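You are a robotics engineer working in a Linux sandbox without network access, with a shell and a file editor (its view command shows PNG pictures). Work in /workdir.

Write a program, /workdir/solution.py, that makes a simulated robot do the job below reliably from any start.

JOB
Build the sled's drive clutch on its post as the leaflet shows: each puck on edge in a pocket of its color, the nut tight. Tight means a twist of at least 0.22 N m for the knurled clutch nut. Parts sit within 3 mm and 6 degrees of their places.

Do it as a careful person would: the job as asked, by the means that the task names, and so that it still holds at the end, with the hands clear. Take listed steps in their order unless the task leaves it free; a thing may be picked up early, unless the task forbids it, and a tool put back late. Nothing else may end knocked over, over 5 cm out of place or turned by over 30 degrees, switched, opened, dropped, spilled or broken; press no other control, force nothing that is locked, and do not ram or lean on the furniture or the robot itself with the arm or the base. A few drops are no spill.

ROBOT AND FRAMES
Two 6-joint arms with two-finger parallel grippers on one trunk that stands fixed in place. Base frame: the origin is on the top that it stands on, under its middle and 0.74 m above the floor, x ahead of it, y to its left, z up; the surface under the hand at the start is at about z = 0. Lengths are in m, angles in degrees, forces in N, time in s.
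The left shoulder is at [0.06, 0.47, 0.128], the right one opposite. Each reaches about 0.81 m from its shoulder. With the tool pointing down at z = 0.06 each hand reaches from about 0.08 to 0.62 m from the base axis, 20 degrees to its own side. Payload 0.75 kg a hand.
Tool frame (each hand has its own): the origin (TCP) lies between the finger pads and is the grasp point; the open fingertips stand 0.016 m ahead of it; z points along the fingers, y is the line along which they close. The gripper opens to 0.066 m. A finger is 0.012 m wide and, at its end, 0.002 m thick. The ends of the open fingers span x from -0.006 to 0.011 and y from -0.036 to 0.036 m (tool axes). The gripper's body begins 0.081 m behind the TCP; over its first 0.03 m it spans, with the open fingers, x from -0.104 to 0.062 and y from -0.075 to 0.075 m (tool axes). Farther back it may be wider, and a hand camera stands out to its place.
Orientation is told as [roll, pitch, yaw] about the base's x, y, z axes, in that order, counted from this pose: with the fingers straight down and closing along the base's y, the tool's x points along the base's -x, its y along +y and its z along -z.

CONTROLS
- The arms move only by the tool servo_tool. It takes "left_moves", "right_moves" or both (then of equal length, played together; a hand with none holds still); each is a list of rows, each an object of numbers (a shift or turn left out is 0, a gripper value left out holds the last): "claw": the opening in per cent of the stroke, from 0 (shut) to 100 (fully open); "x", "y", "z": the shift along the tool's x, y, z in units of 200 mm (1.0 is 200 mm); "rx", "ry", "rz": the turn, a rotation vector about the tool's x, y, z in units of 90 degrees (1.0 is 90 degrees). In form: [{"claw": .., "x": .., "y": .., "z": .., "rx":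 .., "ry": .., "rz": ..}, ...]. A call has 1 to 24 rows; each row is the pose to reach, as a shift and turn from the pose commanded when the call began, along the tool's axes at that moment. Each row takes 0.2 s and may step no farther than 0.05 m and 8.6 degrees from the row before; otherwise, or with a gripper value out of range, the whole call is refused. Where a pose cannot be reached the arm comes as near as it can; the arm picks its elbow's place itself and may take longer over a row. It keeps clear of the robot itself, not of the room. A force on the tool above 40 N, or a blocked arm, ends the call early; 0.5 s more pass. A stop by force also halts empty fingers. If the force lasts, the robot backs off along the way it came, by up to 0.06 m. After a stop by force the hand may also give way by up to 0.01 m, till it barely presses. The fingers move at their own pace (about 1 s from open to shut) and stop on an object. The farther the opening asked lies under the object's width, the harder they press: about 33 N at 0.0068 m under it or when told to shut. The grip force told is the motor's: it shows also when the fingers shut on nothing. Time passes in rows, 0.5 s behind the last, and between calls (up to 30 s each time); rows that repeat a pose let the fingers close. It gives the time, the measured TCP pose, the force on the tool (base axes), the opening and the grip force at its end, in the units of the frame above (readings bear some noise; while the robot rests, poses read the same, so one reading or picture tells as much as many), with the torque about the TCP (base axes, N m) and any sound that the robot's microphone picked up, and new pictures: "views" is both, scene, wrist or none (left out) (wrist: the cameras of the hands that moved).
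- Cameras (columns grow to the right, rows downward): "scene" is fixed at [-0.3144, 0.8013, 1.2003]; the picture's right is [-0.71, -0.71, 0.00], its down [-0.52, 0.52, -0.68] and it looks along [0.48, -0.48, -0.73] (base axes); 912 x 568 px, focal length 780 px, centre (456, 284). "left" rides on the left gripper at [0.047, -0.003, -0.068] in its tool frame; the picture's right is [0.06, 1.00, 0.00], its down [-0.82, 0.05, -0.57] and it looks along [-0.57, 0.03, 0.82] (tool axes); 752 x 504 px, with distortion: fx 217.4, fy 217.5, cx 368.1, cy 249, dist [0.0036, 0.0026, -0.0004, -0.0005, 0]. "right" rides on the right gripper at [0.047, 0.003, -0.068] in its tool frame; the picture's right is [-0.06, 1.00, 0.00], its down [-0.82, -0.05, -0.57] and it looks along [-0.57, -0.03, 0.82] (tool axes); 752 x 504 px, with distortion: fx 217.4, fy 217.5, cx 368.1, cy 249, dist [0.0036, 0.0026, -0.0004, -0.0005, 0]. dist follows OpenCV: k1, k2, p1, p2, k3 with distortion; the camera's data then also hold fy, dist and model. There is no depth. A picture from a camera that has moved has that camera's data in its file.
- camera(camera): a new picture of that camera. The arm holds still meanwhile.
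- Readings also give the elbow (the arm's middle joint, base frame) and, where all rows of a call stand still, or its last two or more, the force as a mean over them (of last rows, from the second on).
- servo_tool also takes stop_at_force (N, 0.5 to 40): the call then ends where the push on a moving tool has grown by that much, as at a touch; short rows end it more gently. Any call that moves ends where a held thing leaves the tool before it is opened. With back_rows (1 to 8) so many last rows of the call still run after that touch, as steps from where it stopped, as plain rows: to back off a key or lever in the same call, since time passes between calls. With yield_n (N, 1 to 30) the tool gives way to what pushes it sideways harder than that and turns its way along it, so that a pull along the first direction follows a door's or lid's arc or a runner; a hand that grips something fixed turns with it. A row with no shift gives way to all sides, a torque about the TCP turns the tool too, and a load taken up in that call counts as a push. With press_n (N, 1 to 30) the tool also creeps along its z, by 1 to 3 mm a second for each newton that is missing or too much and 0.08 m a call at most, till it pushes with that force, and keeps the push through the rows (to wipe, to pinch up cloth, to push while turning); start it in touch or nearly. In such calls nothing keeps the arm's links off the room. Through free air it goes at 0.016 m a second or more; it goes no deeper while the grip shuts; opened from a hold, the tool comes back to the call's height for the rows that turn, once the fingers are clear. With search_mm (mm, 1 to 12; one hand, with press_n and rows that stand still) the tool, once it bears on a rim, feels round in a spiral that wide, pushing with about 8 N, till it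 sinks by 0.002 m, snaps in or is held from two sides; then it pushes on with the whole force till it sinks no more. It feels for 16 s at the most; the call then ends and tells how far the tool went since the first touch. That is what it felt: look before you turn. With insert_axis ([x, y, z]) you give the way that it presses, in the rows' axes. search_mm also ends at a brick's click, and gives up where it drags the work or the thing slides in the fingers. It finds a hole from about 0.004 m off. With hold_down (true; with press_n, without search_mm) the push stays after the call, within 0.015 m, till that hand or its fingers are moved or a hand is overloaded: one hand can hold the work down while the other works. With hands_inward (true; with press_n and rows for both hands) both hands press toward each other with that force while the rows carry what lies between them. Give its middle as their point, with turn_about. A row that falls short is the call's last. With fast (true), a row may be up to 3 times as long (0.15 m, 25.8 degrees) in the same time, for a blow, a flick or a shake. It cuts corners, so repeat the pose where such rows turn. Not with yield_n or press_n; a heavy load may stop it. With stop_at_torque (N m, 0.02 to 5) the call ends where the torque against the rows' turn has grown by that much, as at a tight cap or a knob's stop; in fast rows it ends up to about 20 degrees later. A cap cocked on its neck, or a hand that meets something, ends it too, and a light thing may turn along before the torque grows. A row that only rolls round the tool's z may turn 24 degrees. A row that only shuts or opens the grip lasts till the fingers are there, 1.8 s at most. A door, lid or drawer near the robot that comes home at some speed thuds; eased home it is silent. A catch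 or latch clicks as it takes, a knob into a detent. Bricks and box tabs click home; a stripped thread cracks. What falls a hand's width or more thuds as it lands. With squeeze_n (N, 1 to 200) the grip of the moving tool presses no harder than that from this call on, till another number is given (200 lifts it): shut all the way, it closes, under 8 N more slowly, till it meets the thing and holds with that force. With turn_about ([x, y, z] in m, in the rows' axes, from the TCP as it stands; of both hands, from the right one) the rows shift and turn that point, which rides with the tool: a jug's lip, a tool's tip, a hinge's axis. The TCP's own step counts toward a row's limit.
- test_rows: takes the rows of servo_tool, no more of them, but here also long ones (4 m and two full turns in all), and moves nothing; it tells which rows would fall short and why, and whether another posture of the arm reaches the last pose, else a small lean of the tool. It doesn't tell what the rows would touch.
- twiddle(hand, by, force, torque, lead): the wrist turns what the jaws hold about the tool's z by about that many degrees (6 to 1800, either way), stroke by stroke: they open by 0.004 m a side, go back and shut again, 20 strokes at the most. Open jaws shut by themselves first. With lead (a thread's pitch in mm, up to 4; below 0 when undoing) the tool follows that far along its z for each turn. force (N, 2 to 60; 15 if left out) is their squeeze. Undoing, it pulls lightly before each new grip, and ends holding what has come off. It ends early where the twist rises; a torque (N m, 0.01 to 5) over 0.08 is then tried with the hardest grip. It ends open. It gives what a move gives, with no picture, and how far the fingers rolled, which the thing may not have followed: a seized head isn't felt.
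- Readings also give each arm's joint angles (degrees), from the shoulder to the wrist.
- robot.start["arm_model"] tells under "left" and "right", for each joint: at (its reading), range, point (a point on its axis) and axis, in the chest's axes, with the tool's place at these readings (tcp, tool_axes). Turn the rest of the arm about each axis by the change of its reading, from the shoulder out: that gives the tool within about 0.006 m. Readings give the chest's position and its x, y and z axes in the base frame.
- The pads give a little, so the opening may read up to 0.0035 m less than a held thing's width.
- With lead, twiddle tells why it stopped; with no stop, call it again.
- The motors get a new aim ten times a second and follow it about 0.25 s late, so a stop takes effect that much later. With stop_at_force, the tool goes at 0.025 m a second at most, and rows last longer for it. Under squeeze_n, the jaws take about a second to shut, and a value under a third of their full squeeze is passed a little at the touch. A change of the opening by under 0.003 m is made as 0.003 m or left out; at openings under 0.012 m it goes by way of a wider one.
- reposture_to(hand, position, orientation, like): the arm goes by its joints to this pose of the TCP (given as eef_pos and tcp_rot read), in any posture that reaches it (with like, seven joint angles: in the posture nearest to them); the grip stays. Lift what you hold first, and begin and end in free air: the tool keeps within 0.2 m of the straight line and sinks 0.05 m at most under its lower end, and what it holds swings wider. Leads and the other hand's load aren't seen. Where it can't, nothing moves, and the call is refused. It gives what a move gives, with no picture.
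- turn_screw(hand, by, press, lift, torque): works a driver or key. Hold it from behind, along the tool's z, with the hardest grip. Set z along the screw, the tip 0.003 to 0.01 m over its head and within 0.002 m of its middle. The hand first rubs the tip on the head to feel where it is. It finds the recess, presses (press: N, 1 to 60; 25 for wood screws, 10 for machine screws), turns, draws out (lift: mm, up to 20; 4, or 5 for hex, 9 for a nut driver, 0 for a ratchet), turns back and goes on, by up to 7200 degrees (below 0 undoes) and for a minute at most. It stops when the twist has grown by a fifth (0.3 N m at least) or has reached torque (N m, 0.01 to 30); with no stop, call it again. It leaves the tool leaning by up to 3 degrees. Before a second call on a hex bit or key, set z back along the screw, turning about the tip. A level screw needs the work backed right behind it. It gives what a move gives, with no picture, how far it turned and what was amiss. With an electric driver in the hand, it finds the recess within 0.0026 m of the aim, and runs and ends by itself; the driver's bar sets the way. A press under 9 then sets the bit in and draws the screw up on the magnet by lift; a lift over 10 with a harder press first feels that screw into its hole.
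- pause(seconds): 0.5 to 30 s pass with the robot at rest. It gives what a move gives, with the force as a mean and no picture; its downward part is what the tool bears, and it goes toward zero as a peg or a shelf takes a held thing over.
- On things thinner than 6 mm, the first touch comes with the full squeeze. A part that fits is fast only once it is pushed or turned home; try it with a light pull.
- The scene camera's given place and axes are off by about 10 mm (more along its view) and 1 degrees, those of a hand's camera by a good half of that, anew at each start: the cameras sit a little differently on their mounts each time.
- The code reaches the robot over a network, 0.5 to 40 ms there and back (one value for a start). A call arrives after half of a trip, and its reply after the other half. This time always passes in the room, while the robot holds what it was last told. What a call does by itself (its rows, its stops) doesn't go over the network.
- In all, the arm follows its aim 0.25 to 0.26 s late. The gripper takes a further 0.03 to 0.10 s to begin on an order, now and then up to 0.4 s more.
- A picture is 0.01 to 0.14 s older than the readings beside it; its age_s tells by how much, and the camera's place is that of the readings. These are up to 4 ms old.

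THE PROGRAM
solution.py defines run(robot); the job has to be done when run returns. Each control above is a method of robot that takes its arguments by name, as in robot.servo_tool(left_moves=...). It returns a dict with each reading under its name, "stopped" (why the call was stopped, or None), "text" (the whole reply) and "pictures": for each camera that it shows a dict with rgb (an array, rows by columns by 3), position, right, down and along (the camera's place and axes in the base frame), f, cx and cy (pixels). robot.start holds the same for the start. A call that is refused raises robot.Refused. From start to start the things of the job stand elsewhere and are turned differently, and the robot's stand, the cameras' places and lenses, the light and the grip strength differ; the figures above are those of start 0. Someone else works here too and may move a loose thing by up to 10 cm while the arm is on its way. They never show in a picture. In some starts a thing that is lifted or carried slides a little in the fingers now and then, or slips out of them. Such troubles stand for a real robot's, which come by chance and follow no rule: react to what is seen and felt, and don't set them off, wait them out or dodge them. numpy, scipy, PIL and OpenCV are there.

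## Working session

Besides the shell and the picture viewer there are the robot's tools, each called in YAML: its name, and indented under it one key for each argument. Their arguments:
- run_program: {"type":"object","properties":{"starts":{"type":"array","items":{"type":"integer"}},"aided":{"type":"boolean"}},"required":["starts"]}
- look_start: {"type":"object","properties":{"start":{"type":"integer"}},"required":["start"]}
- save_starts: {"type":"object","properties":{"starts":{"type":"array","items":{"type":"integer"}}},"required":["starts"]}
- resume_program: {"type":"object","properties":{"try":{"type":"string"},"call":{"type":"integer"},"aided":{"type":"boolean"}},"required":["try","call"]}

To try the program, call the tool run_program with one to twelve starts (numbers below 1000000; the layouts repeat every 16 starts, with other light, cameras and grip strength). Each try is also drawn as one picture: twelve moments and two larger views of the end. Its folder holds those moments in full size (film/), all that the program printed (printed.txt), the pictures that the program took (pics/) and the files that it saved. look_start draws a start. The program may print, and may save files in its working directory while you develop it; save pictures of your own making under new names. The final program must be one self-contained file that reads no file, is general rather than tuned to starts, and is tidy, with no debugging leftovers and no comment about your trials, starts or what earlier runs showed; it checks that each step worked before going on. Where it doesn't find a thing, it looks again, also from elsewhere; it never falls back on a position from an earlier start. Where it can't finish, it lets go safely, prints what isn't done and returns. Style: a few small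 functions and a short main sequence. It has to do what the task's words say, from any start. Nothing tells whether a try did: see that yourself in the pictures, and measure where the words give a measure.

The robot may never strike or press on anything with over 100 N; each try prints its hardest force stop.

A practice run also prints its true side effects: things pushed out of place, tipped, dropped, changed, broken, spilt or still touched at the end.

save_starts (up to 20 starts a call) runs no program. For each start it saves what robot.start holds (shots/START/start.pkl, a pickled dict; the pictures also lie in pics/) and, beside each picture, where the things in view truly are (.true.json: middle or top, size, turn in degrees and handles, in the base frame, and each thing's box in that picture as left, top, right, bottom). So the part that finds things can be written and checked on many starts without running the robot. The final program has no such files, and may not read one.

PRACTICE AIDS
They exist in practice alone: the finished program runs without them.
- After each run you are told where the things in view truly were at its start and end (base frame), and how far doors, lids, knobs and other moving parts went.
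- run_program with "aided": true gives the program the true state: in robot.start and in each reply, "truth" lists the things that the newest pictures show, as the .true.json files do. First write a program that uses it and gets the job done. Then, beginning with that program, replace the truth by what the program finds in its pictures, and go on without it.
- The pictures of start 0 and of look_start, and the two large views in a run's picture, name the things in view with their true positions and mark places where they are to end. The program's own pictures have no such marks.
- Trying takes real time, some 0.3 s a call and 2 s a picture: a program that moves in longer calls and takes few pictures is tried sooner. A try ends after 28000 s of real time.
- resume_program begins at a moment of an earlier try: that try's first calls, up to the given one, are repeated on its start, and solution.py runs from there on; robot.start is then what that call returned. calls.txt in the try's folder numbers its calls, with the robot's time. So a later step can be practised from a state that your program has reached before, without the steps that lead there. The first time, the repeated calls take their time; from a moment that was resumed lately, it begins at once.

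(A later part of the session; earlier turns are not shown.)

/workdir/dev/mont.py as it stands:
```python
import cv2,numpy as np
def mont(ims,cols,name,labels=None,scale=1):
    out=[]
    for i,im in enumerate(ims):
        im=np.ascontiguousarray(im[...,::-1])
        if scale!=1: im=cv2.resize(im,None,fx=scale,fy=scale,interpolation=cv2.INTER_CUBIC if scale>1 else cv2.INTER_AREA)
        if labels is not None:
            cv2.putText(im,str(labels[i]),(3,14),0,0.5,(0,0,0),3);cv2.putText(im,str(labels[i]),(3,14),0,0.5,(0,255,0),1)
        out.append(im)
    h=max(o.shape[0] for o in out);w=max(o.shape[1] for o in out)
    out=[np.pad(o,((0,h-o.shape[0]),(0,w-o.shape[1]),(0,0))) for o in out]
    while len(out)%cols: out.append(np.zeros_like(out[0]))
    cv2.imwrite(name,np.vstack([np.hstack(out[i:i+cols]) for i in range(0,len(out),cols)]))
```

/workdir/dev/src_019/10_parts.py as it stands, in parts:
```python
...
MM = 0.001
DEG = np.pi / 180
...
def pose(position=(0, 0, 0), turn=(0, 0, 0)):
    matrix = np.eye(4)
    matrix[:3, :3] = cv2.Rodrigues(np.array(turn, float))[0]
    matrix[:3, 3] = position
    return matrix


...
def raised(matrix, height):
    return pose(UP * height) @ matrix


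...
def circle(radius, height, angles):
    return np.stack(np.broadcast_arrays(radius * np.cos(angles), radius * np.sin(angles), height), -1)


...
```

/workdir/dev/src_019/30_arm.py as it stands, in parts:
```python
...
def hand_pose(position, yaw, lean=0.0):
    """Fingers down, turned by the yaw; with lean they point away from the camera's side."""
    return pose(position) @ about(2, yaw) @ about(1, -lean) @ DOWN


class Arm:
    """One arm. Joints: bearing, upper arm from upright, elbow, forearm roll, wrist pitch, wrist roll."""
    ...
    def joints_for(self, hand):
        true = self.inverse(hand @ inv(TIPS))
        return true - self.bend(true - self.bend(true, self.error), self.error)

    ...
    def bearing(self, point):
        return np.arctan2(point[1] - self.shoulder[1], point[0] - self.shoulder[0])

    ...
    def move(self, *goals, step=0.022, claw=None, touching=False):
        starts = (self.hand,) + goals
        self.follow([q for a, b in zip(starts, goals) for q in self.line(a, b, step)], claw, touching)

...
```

```bash
cd /workdir/dev/src; cat 60_build.py; cat ../wrap.py; cat ../build.sh; cat ../resume.py; cat ../sub.py
```

```text
# ---------------------------------------------------------------- building

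class Step:
    """A ring's way down the post: the rim that it must pass, where it comes to rest, and how low the fingertips may go."""

    def __init__(self, part, rim, seat, lowest=0):
        self.part, self.rim, self.seat, self.lowest = part, rim * MM, seat * MM, lowest * MM


UNDER_THE_PUCKS = [Step(BUSHING, 132, 36, 63), Step(WHITE_WASHER, 132, 58, 63), Step(SHEAVE, 132, 62),
                   Step(SEAT, 113, 80, 93), Step(SPRING, 113, 84, 93), Step(SEAT, 113, 108)]
OVER_THE_PUCKS = [Step(COLLAR, 132, 112.5), Step(COVER, 132, 116), Step(STEEL_WASHER, 153, 132, 133)]
LAST_STEP = Step(NUT, 153, 136)
SHEAVE_SEAT = UNDER_THE_PUCKS[2].seat
OVER_POST, OVER_NUT = 0.16, 0.175
WRIST_END = 160 * DEG
TIGHT, TIGHT_ENOUGH = 0.36, 0.29      # N m as read at the wrist, whose own friction takes up to 0.05 of it


def find_pockets(bench, view, covers):
    """Turns the post's frame so that the sheave's red pockets lie on its x axis and at 120 and 240 degrees."""
    degrees = np.arange(360)
    ring = carry(bench.post.place, circle(0.0635, SHEAVE_SEAT + POCKET[1, 2], degrees * DEG))
    kind = view.colours(ring)[0]
    seen = (kind >= 0) & ~hidden(view, ring, covers)
    pattern = 1.0 * ((degrees + 11) % 120 < 23) - ((degrees + 71) % 120 < 23)
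    turns = np.arange(-60, 60)
    misfit = [np.sum(abs(np.roll(pattern, turn) - (kind == RED) + (kind == BLUE))[seen]) for turn in turns]
    bench.post.place = bench.post.place @ about(2, np.median(turns[misfit < np.min(misfit) + 3]) * DEG)


def sight_stack(bench, view, height, doubt, held=None):
    """Measures where the post's axis is at this height, and how the sheave's pockets are turned."""
    parts = [thing.part for thing in bench.mounted]
    pieces = [(POST.outline, np.eye(4))]
    pieces += [(thing.part.outline, thing.place) for thing in bench.mounted if thing.part not in (SEAT, SPRING) + PUCKS]
    if SHEAVE in parts:
        sheave = bench.mounted[parts.index(SHEAVE)].place
        pieces += [(lambda eye: box_outline(POCKET, eye), sheave @ about(2, 60 * DEG * k)) for k in range(6)]
    covers = bench.stack + ([(held.part, view.hand @ held.place)] if held else [])
    if SHEAVE in parts and COVER not in parts and doubt > 2 * MM:
        find_pockets(bench, view, covers)
    guess, outline = bench.post.place, joined(pieces)
    step = max(0.7 * MM, doubt / 12)
    start = best_shift(view, outline, guess, grid((doubt, step), (doubt, step), (doubt / 2, 3 * step)), covers)[0]
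    place, match = fit(view, outline, guess, [doubt] * 3 + [doubt * 2] * 2 + [3 * DEG], covers=covers, start=start,
                       pivot=UP * height)
    LOG("stack", view, place, match, height)
    if match < 0.3:
        raise Mishap("the post doesn't show clearly")
    bench.post.place = pose(carry(place, UP * height) - UP * height) @ about(2, np.arctan2(place[1, 0], place[0, 0]))
    return Thing(POST, place)


def study_post(bench):
    """Looks at the post from all sides, to correct the left arm's readings where they matter most."""
    arm = bench.left
    for turn, lean, back in ((0, 20, 0.01), (-130, 0, 0.02), (-60, 15, 0.01), (60, 15, 0.01), (130, 0, 0.02), (0, 0, 0)):
        yaw = arm.bearing(bench.post.spot) + turn * DEG
        hand = hand_pose(bench.post.spot + circle(-back, 0.172, yaw), yaw, lean * DEG)
        if arm.reaches(hand):
            bench.travel(arm, hand, FULL_OPENING)
            view = arm.look()
            arm.note(view, sight_stack(bench, view, 0.12, 0.02), 0, POST)
            arm.calibrate()
            bench.post.place = pose(carry(arm.hand @ inv(view.hand), bench.post.place[:3, 3] + UP * 0.12) - UP * 0.12)


def carry_to_rim(bench, held, step):
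    """Brings a held ring onto the post's axis, just over the rim; gives the hand's pose for any height there."""
    arm, yaw = bench.left, bench.left.bearing(bench.post.spot)

    def at(height, beyond=0.0):
        return hand_for(held, bench.post.place[:3, 3] + circle(beyond, height, yaw), yaw)

    def sight(doubt):
        view = arm.look()
        check_hold(arm, view, held)
        if held.part.radius < 0.05:
            sight_stack(bench, view, step.rim, doubt, held)
        LOG("sighted", bench, view, held, step)

    bench.travel(arm, at(OVER_POST + 0.01, 0.03))
    arm.move(at(OVER_POST, 0.03), step=4 * MM)
    sight(5 * MM)
    arm.move(at(OVER_POST), at(OVER_POST - 3 * MM), step=8 * MM)
    arm.move(at(step.rim + 4 * MM), step=5 * MM)
    sight(1.5 * MM)
    arm.settle(at(step.rim + 4 * MM), 0.7 * MM)
    LOG("settled", bench, arm, held, step)
    return at


def thread(bench, held, step):
    """Lowers a held ring down the post and lets go of it."""
    arm, at = bench.left, carry_to_rim(bench, held, step)
    lowest = max(step.seat - 3 * MM, step.lowest - at(0)[2, 3] + bench.post.place[2, 3])
    arm.move(at(max(lowest, step.rim - 0.009)), step=1.5 * MM, touching=True)
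    view = arm.look()
    LOG("through", bench, view, held, step)
    check_hold(arm, view, Thing(held.part, held.place))
    arm.move(at(lowest), step=4 * MM, touching=True)
    LOG("low", bench, arm, held, lowest)
    if arm.hand[2, 3] > at(max(lowest, step.seat) + 6 * MM)[2, 3]:
        raise Mishap(f"the {held.part.name} doesn't go down")
    let_go(arm, held.part, 0.012, OVER_POST + 0.01 - arm.hand[2, 3])


def view_from_above(bench):
    arm = bench.left
    bench.travel(arm, hand_pose(bench.post.spot + UP * 0.172, arm.bearing(bench.post.spot)), FULL_OPENING)
    return arm.look()


def is_seated(bench, step):
    """Looks whether a ring lies level on its seat, and if so counts it as mounted."""
    view = view_from_above(bench)
    bench.mounted.append(Thing(step.part, pose(UP * step.seat)))
    sight_stack(bench, view, 0.12, 5 * MM)
    seat = bench.post.place @ pose(UP * step.seat)
    place, match = fit(view, step.part.outline, seat, [2 * MM] * 3 + [3 * DEG] * 3, covers=bench.stack[:-1])
    LOG("seated", view, step, inv(seat) @ place, match)
    if match < 0.25 or norm((inv(seat) @ place)[:3, 3]) > 3.5 * MM or angle_between(place[:3, 2], UP) > 9 * DEG:
        bench.mounted.pop()
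        return False
    return True


def mount(bench, step):
    thread(bench, fetch(bench, step.part), step)
    if not is_seated(bench, step):
        raise Trouble(f"the {step.part.name} isn't seated")


def pocket_pose(pocket):
    """Where a puck belongs in a pocket, in the post's frame."""
    return pose(UP * SHEAVE_SEAT) @ about(2, 60 * DEG * pocket) @ pose(PUCK_SEAT) @ about(0, np.pi / 2)


def set_puck(bench, pocket):
    arm, part = bench.left, PUCKS[pocket % 2]
    held = fetch(bench, part)

    def at(height):
        place = bench.post.place @ pocket_pose(pocket)
        inward = np.arctan2(-place[1, 0], -place[0, 0])
        facing_in = hand_for(held, place[:3, 3] + UP * height, inward)
        return facing_in if arm.reaches(facing_in) else hand_for(held, place[:3, 3] + UP * height, inward + np.pi)

    bench.travel(arm, at(0.07))
    for height, doubt in ((0.055, 6 * MM), (0.016, 1.5 * MM)):
        arm.move(at(height), step=5 * MM)
        view = arm.look()
        if height > 0.03:
            check_hold(arm, view, held)
        sight_stack(bench, view, 0.09, doubt, held)
        LOG("puck", bench, view, held, pocket)
    arm.settle(at(0.016), 0.7 * MM)
    arm.move(at(-3 * MM), step=2 * MM, touching=True)
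    LOG("puck down", bench, arm, held, pocket)
    if arm.hand[2, 3] > at(5 * MM)[2, 3]:
        raise Mishap(f"the {part.name} doesn't go into its pocket")
    let_go(arm, part, 8 * MM, 0.06)
    view = arm.look()
    sight_stack(bench, view, 0.09, 3 * MM)
    seat = bench.post.place @ pocket_pose(pocket)
    place, match = fit(view, part.outline, seat, [3 * MM] * 3 + [4 * DEG] * 3, covers=bench.stack)
    LOG("seated", view, Step(part, 0, 0), inv(seat) @ place, match)
    outward, upward, across = (inv(seat) @ place)[:3, 3] / MM
    if match < 0.25 or abs(outward) > 5 or upward > 5 or abs(across) > 3:
        raise Trouble(f"the {part.name} isn't in its pocket")
    bench.mounted.append(Thing(part, pocket_pose(pocket)))


def grip_nut(bench, height):
    """Winds the open hand back over the nut and takes it anew, with the wrist's axis on the post's."""
    arm = bench.left
    yaw = arm.bearing(bench.post.spot) + WRIST_END
    hand = hand_pose(bench.post.place[:3, 3] + UP * height, yaw) @ pose((TIPS[0, 3], 0, 0))
    arm.move(raised(hand, OVER_NUT - height))
    arm.move(hand, step=5 * MM)
    arm.settle(hand, 1.2 * MM)
    arm.set_jaws(0)
    if not holds(arm, NUT):
        raise Mishap("the nut isn't between the fingers")


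def turn_nut(arm):
    """One stroke, till the nut is tight, the fingers slip or the wrist is at its end; gives the twist reached."""
    start, twists, best = (arm.hand @ inv(TIPS))[:2, 3], [0.0], 0.0
    while arm.command[5] < WRIST_END - 5 * DEG and best < TIGHT:
        stride = (30 if max(twists[-4:]) < 0.13 else 5) * DEG
        arm.roll_by(min(stride, WRIST_END - arm.command[5]))
        twists.append(arm.reply["left_wrist_torque"][2])
        best = max(best, np.mean(twists[-2:]))
        if norm((arm.hand @ inv(TIPS))[:2, 3] - start) > 3 * MM:
            break
    LOG("stroke", arm, twists, start)
    return best


def screw_on_nut(bench, step):
    arm = bench.left
    held = fetch(bench, NUT)
    LOG("checkpoint", bench, "nut", held)
    at = carry_to_rim(bench, held, step)
    LOG("checkpoint", bench, "nut over", held)
    arm.move(at(step.rim - 7 * MM), step=1.5 * MM, touching=True)
    LOG("low", bench, arm, held, step.rim)
    let_go(arm, NUT, 0.02, OVER_NUT - arm.hand[2, 3])
    tighten(bench, step)


def tighten(bench, step):
    arm, twists = bench.left, []
    for stroke in range(14):
        grip_nut(bench, max(0.140, 0.151 - 2 * MM * stroke))
        twists.append(turn_nut(arm))
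        let_go(arm, NUT, 0.02, OVER_NUT - arm.hand[2, 3])
        if twists[-1] >= TIGHT or sum(twist > TIGHT_ENOUGH for twist in twists) == 3:
            break
    if max(twists) < TIGHT_ENOUGH or not is_seated(bench, step):
        raise Trouble("the nut isn't down and tight")


# ---------------------------------------------------------------- the job

JOB = ([(mount, step) for step in UNDER_THE_PUCKS] + [(set_puck, pocket) for pocket in range(6)]
       + [(mount, step) for step in OVER_THE_PUCKS] + [(screw_on_nut, LAST_STEP)])


def free_hands(bench):
    """After a mishap: lifts the hands and sets down what they still hold; tells where a part may have been lost."""
    arm = bench.busy
    spot = arm.hand[:3, 3] * (1, 1, 0)
    arm.reset()
    arm.move(arm.within_reach(raised(arm.hand, max(0.0, CARRY_HEIGHT - arm.hand[2, 3]))), step=8 * MM)
    if arm.held and arm.opening > 2 * MM:
        set_aside(bench, arm, arm.held)
    arm.held = None
    return spot


def persist(bench, action, *details):
    """Does one step of the job; after a mishap it gets all parts back onto the table and begins the step again."""
    for attempt in range(6):
        try:
            if attempt:
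                spot = free_hands(bench)
                for part in STOCK:
                    bench.look_for(part, spot)
            return action(bench, *details)
        except (Mishap, bench.left.robot.Refused) as mishap:
            print(f"Mishap: {mishap}")
            LOG("MISHAP", mishap)
    raise Trouble("a step went wrong again and again")


def run(robot):
    bench = Bench(robot)
    bench.survey()
    study_post(bench)
    persist(bench, clear_around_post)
    build(bench)


def build(bench):
    for action, what in JOB[len(bench.mounted):]:
        LOG("checkpoint", bench, len(bench.mounted))
        persist(bench, action, what)
    bench.park(bench.left)


# ---- development only
import pickle as _pickle, traceback as _tb, time as _time, io as _io, base64 as _b64, zlib as _z
np.set_printoptions(precision=1, suppress=True, linewidth=250)
_LINES = []
def _say(*a, loud=False):
    t = ' '.join(str(x) for x in a); _LINES.append(t)
    if loud: print(t[:300])
class _Rec:
    def __init__(s, robot):
        s._r = robot; s.Refused = robot.Refused; s.start = robot.start; s.log = []; s.n = globals().get("BASE", 0); s.truth = robot.start.get('truth'); s.t = 0; s.pics = 0
    def __getattr__(s, name):
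        f = getattr(s._r, name)
        def g(**kw):
            r = f(**kw); s.n += 1
            if r.get('truth'): s.truth = r['truth']
            s.t = r.get('time', s.t)
            for p in r.get('pictures', {}).values(): s.pics += 1; p['index'] = s.pics
            s.log.append((name, kw, {k: (v if k != 'pictures' else {c: {a: b for a, b in p.items() if a != 'rgb'} for c, p in v.items()}) for k, v in r.items()}))
            extra = [l for l in r['text'].split('\n') if not l.startswith(('time', 'left_', 'right_', 'chest', 'taken')) and 'joints allow a turn' not in l]
            if extra or r['stopped']: _say('   !!', s.n, name, str(r['stopped'])[:110], [l[:260] for l in extra if not l.startswith(('stop', 'the commanded'))])
            return r
        return g
_views = []
_view_of = Arm.view_of
def _view_of2(self, picture, joints):
    v = _view_of(self, picture, joints); v.index = picture.get('index')
    _views.append(dict(index=v.index, side=self.side, joints=joints, camera=v.camera, hand=v.hand, opening=v.opening, grey=v.grey, truth=REC.truth, n=REC.n))
    return v
Arm.view_of = _view_of2
def _parts(): return {p.name: p for p in globals().values() if isinstance(p, Part)}
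def _dumps(x):
    class P(_pickle.Pickler):
        def persistent_id(s, o):
            if isinstance(o, Part): return o.name
            if isinstance(o, _Rec): return 'robot'
            if isinstance(o, type) and o.__name__ in ('Thing', 'Arm', 'Bench', 'Step'): return 'class ' + o.__name__
            if isinstance(o, dict) and 'text' in o and 'stopped' in o: return 'reply'
    b = _io.BytesIO(); P(b).dump(x); return b.getvalue()
def _loads(b):
    class U(_pickle.Unpickler):
        def persistent_load(s, k): return REC if k == 'robot' else REC.start if k == 'reply' else globals()[k[6:]] if k.startswith('class ') else _parts()[k]
    return U(_io.BytesIO(b)).load()
_CHECK = {}; _EVENTS = []
def _true(part, near):
    words = part.name.split(); T = [t for t in REC.truth or [] if all(w in t['name'] for w in words)]
    if not T: return None
    return min(T, key=lambda t: norm(np.array(t['centre']) - near))
def _tt(part, near):
    t = _true(part, near)
    return '' if t is None else 'TRUE %s z%d tilt%d' % (np.round(np.array(t['centre'][:2]) * 1000).astype(int), round((t['centre'][2] if part in PUCKS else t['foot_top_z'][0]) * 1000), t['tilt'])
def _rel(bench, part, near):
    t = _true(part, near); ref = [_true(p, bench.post.spot) for p in [m.part for m in bench.mounted if m.part in (BUSHING, WHITE_WASHER, SHEAVE, COLLAR)]]
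    ref = [r['centre'][:2] for r in ref if r]
    if t is None: return ''
    post = np.round(np.array(ref[0] if ref else t['centre'][:2]) / .05 - (0, .6)) * .05 + (0, .03)
    return 'TRUE %s z%d tilt%d' % ((np.array(t['centre'][:2]) - post) * 1000, round((t['centre'][2] if part in PUCKS else t['foot_top_z'][0]) * 1000), t['tilt'])
def _mid(bench, place, part): return (carry(place, UP * (0 if part in PUCKS else part.height / 2)) - bench.post.place[:3, 3]) * 1000
def LOG(tag, *a):
    o = None
    if tag == 'checkpoint':
        _CHECK[a[1]] = (REC.n, _dumps(a)); o = ('=====', a[1], 'call', REC.n, 't', round(REC.t))
    elif tag == 'seen':
        v, t = a; o = ('#%d' % v.index, t.part.name, t.place[:3, 3] * 1000, 'm%.2f' % t.match, _tt(t.part, t.spot)); _EVENTS.append((tag, v.index, t.part.name, t.place))
    elif tag == 'gripped':
        arm, h = a; o = (arm.side, h.place[:3, 3] * 1000, 'open %.1f' % (arm.opening * 1000), 'tipz %.1f' % (arm.hand[2, 3] * 1000), 'lean %d' % round(angle_between(arm.hand[:3, 2], -UP) / DEG), 'F%d' % arm.reply[arm.side + '_grasp_force'])
    elif tag == 'held':
        v, h, pl, m = a; new = inv(v.hand) @ pl; o = ('#%d' % v.index, 'shift', (new - h.place)[:3, 3] * 1000, 'turn', turn_of(new @ inv(h.place)) / DEG, 'm%.2f' % m, 'open %.1f' % (v.opening * 1000)); _EVENTS.append((tag, v.index, h.part.name, pl))
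    elif tag == 'aside':
        arm, h, hand = a; o = (arm.side, hand[:3, 3] * 1000, 'got', arm.hand[:3, 3] * 1000, np.array(arm.reply[arm.side + '_contact_force']))
    elif tag == 'stack':
        v, pl, m, z = a; o = ('#%d' % v.index, carry(pl, UP * z) * 1000 - (0, 0, z * 1000), 'tilt', pl[:2, 2] / DEG, 'yaw %.1f' % (np.arctan2(pl[1, 0], pl[0, 0]) / DEG), 'm%.2f' % m); _EVENTS.append((tag, v.index, 'post', pl))
    elif tag in ('sighted', 'through', 'settled', 'low'):
        b, v, h = a[:3]; pl = v.hand @ h.place; o = (_mid(b, pl, h.part)[:2], 'z%.1f' % ((pl - b.post.place)[2, 3] * 1000), 'tilt', pl[:2, 2] / DEG, _rel(b, h.part, pl[:3, 3]) if tag in ('sighted', 'through') else np.array(v.reply['left_contact_force']))
    elif tag in ('puck', 'puck down'):
        b, v, h, k = a; pl = v.hand @ h.place; P = b.post.place @ pocket_pose(k); o = ('rad,up,tan', (inv(P) @ pl)[:3, 3] * 1000, 'axis', (inv(P) @ pl)[:2, 2] / DEG, _rel(b, h.part, pl[:3, 3]) if tag == 'puck' else '')
    elif tag == 'seated':
        v, st, d, m = a; o = ('#%d' % v.index, st.part.name, d[:3, 3] * 1000, d[:2, 2] / DEG, 'm%.2f' % m, _tt(st.part, v.hand[:3, 3]))
    elif tag == 'stroke':
        arm, tw, st = a; ax = (arm.hand @ inv(TIPS)); o = (' '.join('%.2f' % t for t in tw[1:]), 'roll %d' % (arm.joints[5] / DEG), 'drift', (ax[:2, 3] - st) * 1000, 'tipz %.1f' % (arm.hand[2, 3] * 1000))
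        if REC.start.get('truth'): arm.picture(); t = _true(NUT, ax[:3, 3]); o += (t and (t['yaw'], t['foot_top_z'][0], t['tilt']),)
    elif tag == 'MISHAP': o = (REC.n, str(a[0])[:200])
    else: o = a
    _say(' ', tag, *o)
_run = run
_print = print
def run(robot):
    global REC
    REC = _Rec(robot); t0 = _time.process_time()
    try:
        if 'STATE' in globals(): resume(*_loads(_z.decompress(_b64.b64decode(STATE))))
        else: _run(REC)
    except Exception as e: _say(_tb.format_exc()); print(repr(e))
    print('cpu', round(_time.process_time() - t0), 'calls', REC.n, 'time', round(REC.t), 'checkpoint', list(_CHECK)[-1:])
    open('dev.txt', 'w').write('\n'.join(_LINES) + '\n')
    _pickle.dump(dict(log=REC.log, views=_views, check=_CHECK, events=_EVENTS, start={k: v for k, v in robot.start.items() if k != 'pictures'}), open('log.pkl', 'wb'))
#!/bin/bash
# usage: build.sh [experiment.py]   (dev build with logging);  build.sh final
cd /workdir
if [ "$1" = final ]; then cat dev/src/*.py > solution.py; else cat dev/src/*.py $1 dev/wrap.py > solution.py; fi
python3 -m py_compile solution.py && wc -l solution.py
"""resume.py RUNDIR CHECKPOINT [exp.py]: builds solution.py to go on from a checkpoint; prints the call number"""
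import sys,pickle,zlib,base64,glob,py_compile
d=pickle.load(open(f'/workdir/runs/{sys.argv[1]}/log.pkl','rb'));key=int(sys.argv[2]) if sys.argv[2].isdigit() else sys.argv[2]
n,b=d['check'][key]
src=''.join(open(f).read() for f in sorted(glob.glob('/workdir/dev/src/*.py')))
src+='\nSTATE=%r\nBASE=%d\n'%(base64.b64encode(zlib.compress(b)).decode(),n)
src+=open(sys.argv[3]).read() if len(sys.argv)>3 else 'def resume(bench, name, *rest): build(bench)\n'
open('/workdir/solution.py','w').write(src+open('/workdir/dev/wrap.py').read());py_compile.compile('/workdir/solution.py',doraise=True)
print('call',n,list(d['check']))
import os
S='/workdir/dev/src/'
P,V,F,A,N,H,B=[S+n for n in '10_parts.py 20_view.py 25_find.py 30_arm.py 40_bench.py 50_handle.py 60_build.py'.split()]
W='/workdir/dev/wrap.py'
def sub(f,a,b,n=1):
    s=open(f).read(); assert a in s,(f,a); open(f,'w').write(s.replace(a,b,n))
```

View /workdir/start0/pics/000_scene.png

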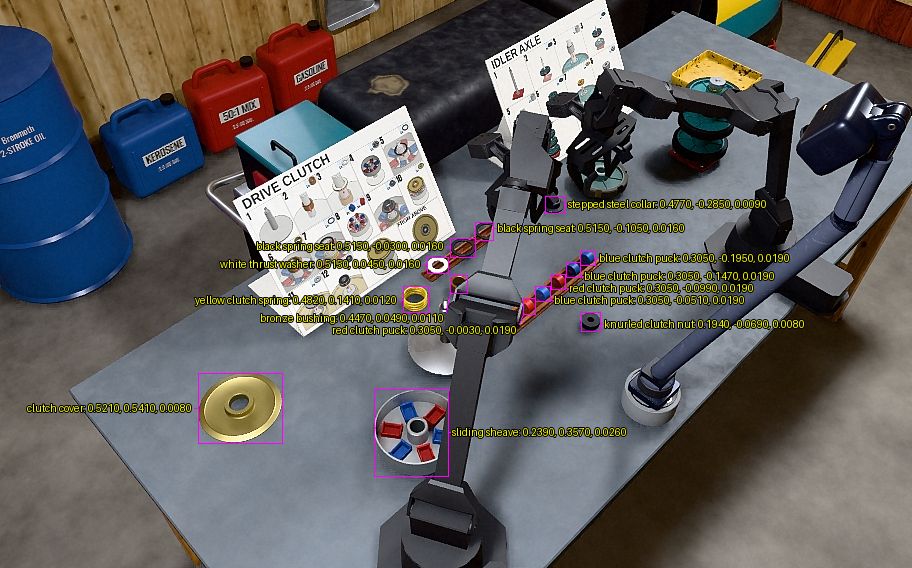

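```bash
cd /workdir; cat dev/off.py; cat dev/pk1.py; cat dev/ev.py; cat dev/drops.py; ls runs; sed -n 1,140p runs/019_start10/dev.txt | cut -c1-190
```

```text
"""offline helpers: load the source and a run's views"""
import glob,pickle,os,sys
sys.path.insert(0,'/workdir/dev')
from mont import mont
for _f in sorted(glob.glob('/workdir/dev/src/*.py')): exec(compile(open(_f).read(),_f,'exec'))
LOG=lambda *a:None
np.set_printoptions(precision=2,suppress=True,linewidth=200)
class Run:
    def __init__(s,n):
        s.dir=glob.glob('/workdir/runs/%03d_*'%n)[0] if isinstance(n,int) else n
        d=pickle.load(open(s.dir+'/log.pkl','rb'));s.log=d['log'];s.views=d['views'];s.start=d['start'];s.d=d
        s.files=[f for f in sorted(glob.glob(s.dir+'/pics/*.png'),key=lambda f:int(os.path.basename(f).split('_')[0])) if not os.path.basename(f).startswith('000')]
        s.pics=[p for l in s.log for p in l[2].get('pictures',{}).values()]
        s.files=s.files[-len(s.pics):]
        s.greys={};s.by={v['index']:v for v in s.views}
    def pic(s,i): return dict(s.pics[i-1],rgb=cv2.imread(s.files[i-1])[...,::-1].copy())
    def grey(s,side):
        if side not in s.greys: s.greys[side]=np.median([s.pic(v['index'])['rgb'][:200] for v in [v for v in s.views if v['side']==side][:5]],(0,1,2))
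        return s.greys[side]
    def view(s,i):
        r=s.by[i];v=View(s.pic(i),r['camera'],r['hand'],r['opening'],r['grey'] if 'grey' in r else s.grey(r['side']));v.mask_fingers();v.joints=r['joints'];v.truth=r['truth'];v.side=r['side'];v.rgb=s.pic(i)['rgb'];v.index=i
        return v
def overlay(v,items,sc=3,pad=10,gamma=.7,box=None):
    """items: (outline, place[, covers])"""
    U=[v.project(carry(it[1],visible_edges(v,*it)[0])) for it in items]
    im=cv2.resize((255*(v.rgb/255)**gamma).astype(np.uint8),None,fx=sc,fy=sc,interpolation=cv2.INTER_CUBIC)
    for k,uv in enumerate(U):
        for p in (uv+.5)*sc-.5: cv2.circle(im,(int(round(p[0])),int(round(p[1]))),1,[(0,255,0),(255,0,255),(0,255,255)][k%3],-1)
    if box is None:
        u=np.vstack(U) if U and sum(map(len,U)) else np.array([[200,100],[550,300]]);box=[max(0,u[:,0].min()-pad),max(0,u[:,1].min()-pad),u[:,0].max()+pad,u[:,1].max()+pad]
    return im[int(box[1]*sc):int(box[3]*sc),int(box[0]*sc):int(box[2]*sc)]
class FakeRobot:
    def __init__(s,start): s.start=start
    def reposture_to(s,**k): return s.start
def fake_arm(side,s=0):
    return Arm(FakeRobot(pickle.load(open(f'/workdir/shots/{s}/start.pkl','rb'))),side)
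from off import *
import re
def tinted(v):
    t=(np.float32(v.rgb)/v.grey)@np.array([1,-2.6,1.6])
    w=View(dict(f=v.focal[0],fy=v.focal[1],cx=v.centre[0],cy=v.centre[1],dist=v.dist,rgb=np.dstack([120+100*t]*3)),v.camera,v.hand,v.opening,v.grey);w.clear=v.clear;w.rgb=np.uint8(np.clip(w.image,0,255));return w
if __name__=='__main__':
  ims=[]
  for rn,idx in (('019_start15',(71,66)),('019_start10',(61,62)),('019_start12',(54,55)),('019_start11',(50,51)),('019_start8',(53,54)),('019_start17',(77,78))):
    r=Run('/workdir/runs/'+rn)
    for i in idx:
        v=r.view(i);w=tinted(v)
        ims.append(np.vstack([cv2.resize(x[130:330,290:450],None,fx=1.5,fy=1.5) for x in (v.rgb,w.rgb)]))
  mont(ims,6,'/workdir/v/a.png')
"""ev.py RUNDIR idx... : overlays of the logged fits"""
from off import *
def show(r,idx,out='/workdir/v/ev.png',cols=3,sc=3,pad=25,tags=None):
    P={p.name:p for p in RINGS+PUCKS};ims=[]
    for i in idx:
        v=r.view(i);items=[(P[n].outline,pl) for tag,j,n,pl in r.d['events'] if j==i and (tags is None or tag in tags)]
        im=overlay(v,items,sc=sc,pad=pad).copy();cv2.putText(im,str(i),(5,20),0,.7,(255,255,0),2);ims.append(im)
    mont(ims,cols,out)
if __name__=='__main__':
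    tags=os.environ.get('TAGS');show(Run('/workdir/runs/'+sys.argv[1]),[int(a) for a in sys.argv[2:]],tags=tags and tags.split(','),cols=int(os.environ.get('COLS',3)),pad=int(os.environ.get('PAD',25)),sc=int(os.environ.get('SC',3)))
import pickle,sys,glob,re,numpy as np
for f in sorted(sum([glob.glob(f'/workdir/runs/{a}_*/log.pkl') for a in sys.argv[1:]],[])):
    L=pickle.load(open(f,'rb'))['log'];last={}
    for i,(n,kw,r) in enumerate(L):
        for s in ('left','right'):
            rows=kw.get(s+'_moves')
            if rows and rows[-1].get('claw')==0: last[s]=(r['time'],np.array(r[s+'_eef_pos']),r[s+'_opening'])
            if rows and r['stopped'] and 'left the tool' in r['stopped']:
                t,p,o=last[s];print(f.split('/')[-2],i+1,s,r['stopped'][8:18],'after %.1f s'%(r['time']-t),'width %.0f'%(o*1000),'from',(p*1000).round(),'at',(np.array(r[s+'_eef_pos'])*1000).round(),'thud' if 'thud' in r['text'] else '')
002_start1
003_start10
004_start10
005_start10
006_start3
007_start5
008_start2
009_start2
010_start5
011_start0
011_start1
011_start11
011_start12
011_start13
011_start14
011_start3
011_start4
011_start6
011_start7
011_start8
011_start9
012_start2
012_start5
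013_start2
014_start2
015_start2
016_start2
017_start2
018_start0
018_start1
018_start3
018_start4
018_start6
018_start7
019_start10
019_start11
019_start12
019_start13
019_start14
019_start15
019_start17
019_start21
019_start8
019_start9
  stack #11 [306.6 176.8   0.9] tilt [ 0.1 -0. ] yaw -0.1 m0.72
  stack #12 [304.4 178.2  -0.2] tilt [-0.1 -0.2] yaw -0.0 m0.77
  stack #13 [305.  176.4   0.2] tilt [ 0.2 -0.4] yaw 0.0 m0.72
  stack #14 [307.1 177.1   0.6] tilt [-0.1  0.3] yaw 0.0 m0.59
  stack #15 [306.1 177.8   0.2] tilt [-0.3  0.1] yaw 0.0 m0.73
  stack #16 [306.5 175.9  -0.4] tilt [0.3 0.1] yaw -0.0 m0.69
  checkpoint ===== 0 call 39 t 104
  seen #17 bronze bushing [206.4 329.1  -0.1] m0.71 TRUE [198 333] z0 tilt0
  gripped left [-1.3  0.  12.4] open 35.0 tipz 12.3 lean 0 F33
  held #18 shift [ 0.   0.1 -1.5] turn [-1.4  0.1 -0. ] m0.66 open 35.0
  stack #18 [306.2 176.6  -0.2] tilt [0.3 0.1] yaw 0.0 m0.69
  sighted [ 19.5 -24.1] z159.7 tilt [-0.8 -1.1] TRUE [ 20. -24.] z158 tilt0
  held #19 shift [-0.2  0.   0.8] turn [ 0.1 -0.4  0. ] m0.62 open 35.0
  stack #19 [306.6 175.9   0.3] tilt [0.1 0.1] yaw 0.0 m0.70
  sighted [-0.7  0.7] z135.6 tilt [-0.2  0.4] TRUE [-1.  1.] z135 tilt1
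  settled [-1.   0.2] z135.9 tilt [-0.1  0.1] [-0.4  0.  -1.3]
  through [0.6 0.5] z123.6 tilt [ 0.1 -0.1] TRUE [-0.  1.] z123 tilt1
  held #20 shift [0.  0.  0.3] turn [-0.5  0.6 -0. ] m0.58 open 35.0
  low [-0.3  0. ] z52.5 tilt [-0.1 -0.1] [-0.1 -0.3 -0.9]
  stack #21 [306.6 176.2  -0. ] tilt [0.2 0. ] yaw 0.0 m0.64
  seated #21 bronze bushing [-0.5  0.1  1.7] [-0.6  1.6] m0.77 TRUE [300 180] z36 tilt0
  checkpoint ===== 1 call 64 t 155
  seen #22 white thrust washer [469.9  41.5  15.4] m0.75 TRUE [465  45] z14 tilt0
  gripped left [-2.4  0.  -2.5] open 42.8 tipz 12.2 lean 20 F32
  held #23 shift [-1.1  0.1  0.4] turn [ 0.4 -0.6 -0.2] m0.62 open 42.8
  stack #23 [306.3 176.2   1. ] tilt [ 0.1 -0.1] yaw 0.0 m0.62
  sighted [ 20.2 -24.2] z160.5 tilt [-0.4  1. ] TRUE [ 20. -24.] z160 tilt0
  held #24 shift [ 0.1  0.  -0.1] turn [-0.1  0.   0. ] m0.60 open 42.8
  stack #24 [306.8 175.7   0.7] tilt [0.  0.1] yaw 0.0 m0.65
  sighted [1.  0.7] z139.9 tilt [-0.6  0.4] TRUE [ 1. -0.] z138 tilt1
  settled [0.1 2.2] z134.9 tilt [ 0.2 -0.3] [-2.   0.9 -2.3]
  through [ 0.3 -0.6] z127.5 tilt [-0.1  0.2] TRUE [ 1. -1.] z121 tilt12
  held #25 shift [-1.6 -0.2 -1.5] turn [-0.4  2.1  0.2] m0.28 open 42.8
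  MISHAP 83 the white thrust washer has shifted in the fingers
   !! 87 servo_tool stopped in row 18 (left hand): the force on the tool changed by as much as was asked; the commanded pose now l []
  aside left [148.2 111.7   1.6] got [149.4 110.9   2.8] [ 0.6 -1.6  1.5]
  seen #26 white thrust washer [150.2 111.8   0.8] m0.67 TRUE [145 116] z0 tilt0
   !! 97 servo_tool stopped in row 8 (left hand): the force on the tool changed by as much as was asked; the commanded pose now li []
  gripped left [-2.4  0.  -0.2] open 42.2 tipz 0.7 lean 1 F32
  held #27 shift [0.5 0.1 0.1] turn [ 0.2 -1.5 -0. ] m0.70 open 42.2
  stack #27 [306.4 176.5  -0.3] tilt [0.2 0. ] yaw 0.0 m0.64
  sighted [ 19.7 -23.7] z161.4 tilt [-0.9  1.4] TRUE [ 20. -24.] z160 tilt1
  held #28 shift [ 0.3 -0.  -0.3] turn [-0.1 -0.1 -0. ] m0.62 open 42.2
  stack #28 [306.4 176.    0.2] tilt [0.1 0. ] yaw 0.0 m0.60
  sighted [0.  0.6] z136.4 tilt [-0.2  0.2] TRUE [-0. -0.] z135 tilt1
  settled [0.  0.6] z136.4 tilt [-0.2  0.2] [ 0.8  0.  -0.2]
  through [0.2 0.4] z125.4 tilt [-0.1  0.1] TRUE [-0. -0.] z123 tilt3
  held #29 shift [ 0.4 -0.1 -0.2] turn [-0.5  0.3 -0. ] m0.49 open 42.2
  low [ 0.4 -0.1] z66.0 tilt [-0.2  0.1] [ 0.8 -0.6  0.2]
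  stack #30 [306.6 176.2  -0.2] tilt [0.1 0.1] yaw 0.0 m0.53
  seated #30 white thrust washer [-0.1  1.1 -0.1] [-1.1  0.6] m0.32 TRUE [300 180] z58 tilt0
  checkpoint ===== 2 call 114 t 257
  seen #31 sliding sheave [314.7 492.6   0.8] m0.76 TRUE [305 494] z0 tilt0
  gripped left [ 1.6  0.  33.7] open 37.1 tipz 34.5 lean 0 F33
  held #32 shift [-0.4  0.1  2.5] turn [ 0.3 -0.3  0. ] m0.63 open 37.1
  sighted [ 20.8 -23.1] z155.0 tilt [0.  0.2] TRUE [ 21. -23.] z154 tilt0
  held #33 shift [0. 0. 0.] turn [-0.  0.  0.] m0.64 open 37.1
  sighted [1.4 0.9] z135.5 tilt [0.1 0.1] TRUE [1. 1.] z135 tilt0
  settled [-0.3  0.4] z136.7 tilt [ 0.1 -0. ] [-1.   1.  -8.1]
  through [ 0.3 -0.5] z127.7 tilt [-0.3  0.3] TRUE [-0. -1.] z126 tilt0
  held #34 shift [ 0.  0. -0.] turn [-0.  0.  0.] m0.65 open 37.1
  low [-0.3 -0.8] z63.0 tilt [-0.2  0.3] [-1.1  2.8 -7.6]
  stack #35 [306.3 176.1   0.4] tilt [0.3 0. ] yaw -9.1 m0.63
  seated #35 sliding sheave [-0.1 -0.1 -0.2] [-0.1  0. ] m0.75 TRUE [299 180] z62 tilt0
  checkpoint ===== 3 call 138 t 305
  seen #36 black spring seat [470.  -33.3  13.9] m0.75 TRUE [465 -30] z14 tilt0
  gripped left [-4.3  0.  -6.9] open 52.0 tipz 5.9 lean 20 F32
  held #37 shift [-1.1  0.1 -0.6] turn [-1.2 -0.7  0.4] m0.63 open 52.0
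  stack #37 [306.2 176.2   0.9] tilt [0.4 0.1] yaw -9.2 m0.57
  sighted [ 22.  -22.9] z161.2 tilt [-1.4 -0.2] TRUE [ 21. -22.] z161 tilt1
  held #38 shift [-0.4  0.2  0.2] turn [ 0.8 -0.5 -0.3] m0.48 open 52.0
  stack #38 [306.6 175.9   1.3] tilt [0.  0.1] yaw -9.1 m0.47
  sighted [ 0.2 -1.7] z120.8 tilt [0.2 1.4] TRUE [-1. -1.] z121 tilt1
  settled [-0.4  0.6] z117.2 tilt [ 0.1 -0.2] [ 0.1  1.2 -0.5]
  through [ 1.3 -1. ] z105.2 tilt [-0.2  0. ] TRUE [-0. -0.] z105 tilt1
  held #39 shift [-1.8  0.   0.8] turn [ 0.1  1.3 -0. ] m0.44 open 52.0
  low [ 1.8 -0.9] z104.9 tilt [-0.4  0.1] [-0.9  1.2  3.2]
  stack #40 [306.3 175.7   0.1] tilt [0.2 0.3] yaw -8.6 m0.59
  seated #40 black spring seat [-0.1 -0.3 -0.4] [-2.1  1.1] m0.58 TRUE [300 179] z80 tilt0
  checkpoint ===== 4 call 165 t 357
  seen #41 clutch spring [275.6 339.1  -0.2] m0.69 TRUE [267 343] z0 tilt0
  gripped left [ 1.4  0.  12. ] open 49.0 tipz 11.8 lean 10 F32
  held #42 shift [-0.1  0.3 -0.7] turn [-0.2  0.4  0. ] m0.64 open 49.0
  stack #42 [305.9 176.1   0.6] tilt [0.4 0.2] yaw -8.5 m0.63
  sighted [ 20.3 -21. ] z159.5 tilt [ 0.2 -0.5] TRUE [ 19. -21.] z159 tilt0
  held #43 shift [-0.  -0.2 -0.7] turn [ 0.6 -0.6 -0.1] m0.60 open 49.0
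  stack #43 [306.5 175.4   0.7] tilt [0.  0.1] yaw -8.4 m0.58
  sighted [1.6 1.8] z120.8 tilt [-0.1  1.2] TRUE [1. 1.] z120 tilt1
  settled [-0.1 -1.5] z117.7 tilt [0. 0.] [-1.1  0.2 -1.4]
  through [0.4 0.9] z104.3 tilt [ 0.  -0.1] TRUE [-0.  1.] z103 tilt1
  held #44 shift [0.  0.1 0. ] turn [-0.3  0.1  0.1] m0.53 open 49.0
  low [1.5 0.3] z84.9 tilt [-0.2  0.1] [-0.6  0.9  4. ]
  stack #45 [306.  175.7   0.3] tilt [0.3 0.4] yaw -9.5 m0.61
  seated #45 clutch spring [ 1.  -0.7 -2. ] [0.2 1.5] m0.77 TRUE [300 180] z84 tilt0
  checkpoint ===== 5 call 189 t 405
  seen #46 black spring seat [ 466.1 -102.9   17.6] m0.58 TRUE [ 465 -105] z14 tilt0
  gripped right [-0.   0.  -2.8] open 52.4 tipz 14.8 lean 0 F33
   !! 201 servo_tool stopped in row 12 (right hand): the held thing left the tool; the commanded pose is now the measured one ['heard: thud']
  MISHAP 201 the right arm was stopped in row 12 (right hand): the held thing left the tool
  seen #48 black spring seat [119.2   0.1   1.1] m0.63 TRUE [115   5] z0 tilt0
   !! 215 servo_tool stopped in row 9 (left hand): the force on the tool changed by as much as was asked; the commanded pose now li []
  gripped left [-2.5  0.   0.3] open 52.4 tipz 1.5 lean 1 F32
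  held #49 shift [ 1.  -0.2 -0.9] turn [-0.4  1.6  0. ] m0.63 open 52.4
  stack #49 [306.1 175.8   0.3] tilt [0.3 0.3] yaw -9.4 m0.67
  sighted [ 19.1 -23.3] z159.9 tilt [ 0.5 -1.3] TRUE [ 19. -24.] z158 tilt1
  held #50 shift [ 0.4  0.5 -0.7] turn [ 2.4 -0.1 -0. ] m0.52 open 52.4
  stack #50 [306.8 175.6   0.7] tilt [0.  0.1] yaw -9.2 m0.55
  sighted [-0.4 -0.4] z119.0 tilt [1.6 1.9] TRUE [-0. -2.] z116 tilt2
  settled [-0.4  0. ] z118.0 tilt [-0.2  0.3] [-1.1  2.1 -0.9]
  through [-0.1 -0.2] z110.0 tilt [-0.1  0.3] TRUE [ 1. -1.] z107 tilt1
  held #51 shift [-0.5 -0.9  1.3] turn [0.8 1.7 0.1] m0.39 open 52.4
  low [ 0.  -0.2] z110.0 tilt [-0.1  0.3] [-1.1  1.3  7.1]
  stack #52 [306.4 175.8   0.2] tilt [0.1 0.3] yaw -9.0 m0.62
  seated #52 black spring seat [-0.  -0.7  0. ] [ 1.  -1.6] m0.50 TRUE [300 180] z108 tilt0
  checkpoint ===== 6 call 234 t 506
  seen #53 red puck [256.8  41.3  23.7] m0.57 TRUE [255  45] z19 tilt90
  gripped left [-0.6  0.  -0.7] open 15.0 tipz 22.8 lean 30 F33
  held #54 shift [-0.8  0.1  3.6] turn [ 0.2 -0.  -0.1] m0.55 open 15.0
  stack #54 [305.1 177.4  -0.1] tilt [-0.2  0.1] yaw -9.5 m0.55
  puck rad,up,tan [ 0.3 52.   1.9] axis [-0.3 -0.5] TRUE [45. -9.] z144 tilt90
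  stack #55 [304.6 176.8  -0. ] tilt [-0.   0.1] yaw -9.6 m0.54
  puck rad,up,tan [ 1.4 15.4 -2.2] axis [-0.1 -0.3] TRUE [47. -6.] z107 tilt89
  puck down rad,up,tan [0.7 1.4 1.7] axis [ 0.3 -0.7] 
  stack #56 [304.4 177.1  -0.4] tilt [-0.  0.] yaw -11.1 m0.55
  seated #56 red puck [ 0.8 -1.2 -0.2] [ 0.9 -1.2] m0.67 TRUE [345 171] z94 tilt90
  checkpoint ===== 7 call 257 t 556
  seen #57 blue puck [261.3 -53.2  17.7] m0.68 TRUE [255 -51] z19 tilt90
  gripped left [-1.2  0.  -3.8] open 15.0 tipz 13.9 lean 0 F32
  held #58 shift [ 1.   0.  -2.2] turn [ 0.2  0.  -0.1] m0.49 open 15.0
  stack #58 [304.8 175.9   0. ] tilt [ 0.3 -0.2] yaw -10.7 m0.51
  puck rad,up,tan [ 1.2 57.4 -2.5] axis [0.2 0.1] TRUE [29. 38.] z150 tilt90
  stack #59 [305.1 175.5  -0. ] tilt [ 0.  -0.1] yaw -10.5 m0.47
  puck rad,up,tan [-0.6 15.5 -3.3] axis [0.2 0.4] TRUE [27. 37.] z109 tilt90
  puck down rad,up,tan [-0.   2.4  1.9] axis [-0.2 -0.3] 
  stack #60 [305.3 176.    0. ] tilt [ 0.  -0.1] yaw -9.1 m0.55
  seated #60 blue puck [ 1.1 -0.5  0.1] [-0.2 -1.9] m0.65 TRUE [329 215] z94 tilt90
  checkpoint ===== 8 call 279 t 606
  seen #61 red puck [263.7  -5.6   8.6] m0.55 TRUE [255  -3] z19 tilt90
  gripped left [-0.8  0.  -0.7] open 15.0 tipz 7.9 lean 0 F33
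  held #62 shift [  3.3  -0.  -11.6] turn [ 0.5 -0.   0.2] m0.61 open 15.0
```

```bash
cd /workdir; python3 dev/drops.py 012 018 019; cat > dev/exp_settle.py <<'E'

def run(robot):
    arm = Arm(robot, "left"); other = Arm(robot, "right")
    other.move(hand_pose((0.25, -0.42, 0.28), 0))
    rng = np.random.default_rng(1); out = []
    for spot in ((0.30, 0.18), (0.38, 0.13), (0.30, 0.28)):
        for strat in (0, 1, 2, 3):
            for rep in range(2):
                p = np.array([*spot, 0.19]) + rng.normal(0, 2 * MM, 3)
                b = arm.bearing(p); goal = hand_pose(p, b + rep * 1.2, rep * 15 * DEG)
                side = circle(1, 0, b + np.pi / 2); out_ = circle(1, 0, b)
                arm.move(raised(goal, 0.03) @ pose((0.02, 0.02, 0)))
                arm.move(goal, step=5 * MM)
                ms = []
                for k in range(6):
                    if strat == 0: arm.move(raised(goal, 6 * MM), goal, step=4 * MM)
                    if strat == 1: arm.move(pose(side * 4 * MM) @ raised(goal, 6 * MM), goal, step=4 * MM)
                    if strat == 2: arm.move(pose(side * 4 * MM) @ raised(goal, 6 * MM), goal, step=1 * MM)
                    if strat == 3: arm.move(pose(side * 8 * MM) @ raised(goal, 12 * MM), goal, step=8 * MM)
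                    d = (arm.hand - goal)[:3, 3] * 1000
                    ms.append((d @ out_, d @ side, d[2], *((arm.joints - arm.joints_for(goal)) / DEG)))
                for st in (1.5, 5):
                    h0 = arm.hand; g2 = raised(goal, -0.013 * (1 + (st > 2)))
                    arm.move(g2, step=st * MM, touching=True); d = (arm.hand - g2)[:3, 3] * 1000
                    ms.append((d @ out_, d @ side, d[2], *((arm.joints - arm.joints_for(g2)) / DEG)))
                out.append((spot, strat, rep, np.array(ms)))
    _pickle.dump(out, open('settle.pkl', 'wb'))
E
dev/build.sh dev/exp_settle.py
```

```text
018_start1 73 right in row 11  after 4.8 s width 42 from [467. -73.  26.] at [436. -69. 201.] thud
018_start4 199 left in row 15  after 6.1 s width 52 from [106. -60.  19.] at [223.  -0. 218.] thud
019_start10 201 right in row 12  after 10.1 s width 52 from [ 469. -102.   27.] at [122.   7.  58.] thud
019_start8 393 left in row 5 ( after 1.9 s width 33 from [426.  36.  23.] at [426.  36.  52.] 
019_start8 495 left in row 5 ( after 4.0 s width 37 from [143.  71.  22.] at [144.  71. 130.] 
019_start9 90 left in row 8 ( after 14.8 s width 43 from [103. -62.  20.] at [247.  78. 150.] thud
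1459 solution.py
```

run_program:
  starts: [2]
  aided: true

```text
start 2: the program ran to its end; ended at 650 s after 243 calls; force stops 0; side effects: none; picture: runs/020_start2/film.png
truly, at the start (base frame, m): bronze bushing middle [0.15, 0.157, 0.011], turned -39.0 degrees; white thrust washer middle [0.465, -0.005, 0.016], turned -90.0 degrees; sliding sheave middle [0.327, 0.397, 0.026], turned -27.0 degrees; black spring seat middle [0.465, -0.08, 0.016], turned -90.0 degrees; black spring seat middle [0.465, -0.155, 0.016], turned -90.0 degrees; yellow clutch spring middle [0.173, 0.045, 0.012], turned 29.0 degrees; red clutch puck middle [0.255, -0.005, 0.019], turned -180.0 degrees; blue clutch puck middle [0.255, -0.101, 0.019], turned -180.0 degrees; red clutch puck middle [0.255, -0.053, 0.019], turned -180.0 degrees; blue clutch puck middle [0.255, -0.197, 0.019], turned -180.0 degrees; red clutch puck middle [0.255, -0.149, 0.019], turned -180.0 degrees; blue clutch puck middle [0.255, -0.245, 0.019], turned -180.0 degrees; stepped steel collar middle [0.381, -0.052, 0.009], turned -8.0 degrees; clutch cover middle [0.532, 0.518, 0.008], turned 83.0 degrees; steel clutch washer middle [0.464, -0.236, 0.016], turned -92.0 degrees; knurled clutch nut middle [0.165, -0.07, 0.008], turned -51.0 degrees
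truly, at the end (base frame, m): bronze bushing middle [0.15, 0.157, 0.011], turned -39.0 degrees; white thrust washer middle [0.465, -0.005, 0.016], turned -90.0 degrees; sliding sheave middle [0.327, 0.397, 0.026], turned -27.0 degrees; black spring seat middle [0.465, -0.08, 0.016], turned -90.0 degrees; black spring seat middle [0.465, -0.155, 0.016], turned -90.0 degrees; yellow clutch spring middle [0.173, 0.045, 0.012], turned 29.0 degrees; red clutch puck middle [0.255, -0.005, 0.019], turned -180.0 degrees; blue clutch puck middle [0.255, -0.101, 0.019], turned -180.0 degrees; red clutch puck middle [0.255, -0.053, 0.019], turned -180.0 degrees; blue clutch puck middle [0.255, -0.197, 0.019], turned -180.0 degrees; red clutch puck middle [0.255, -0.149, 0.019], turned -180.0 degrees; blue clutch puck middle [0.255, -0.245, 0.019], turned -180.0 degrees; stepped steel collar middle [0.381, -0.052, 0.009], turned -8.0 degrees; clutch cover middle [0.532, 0.518, 0.008], turned 83.0 degrees; steel clutch washer middle [0.464, -0.236, 0.016], turned -92.0 degrees; knurled clutch nut middle [0.165, -0.07, 0.008], turned -51.0 degrees
cpu 2 calls 243 time 650 checkpoint []
```

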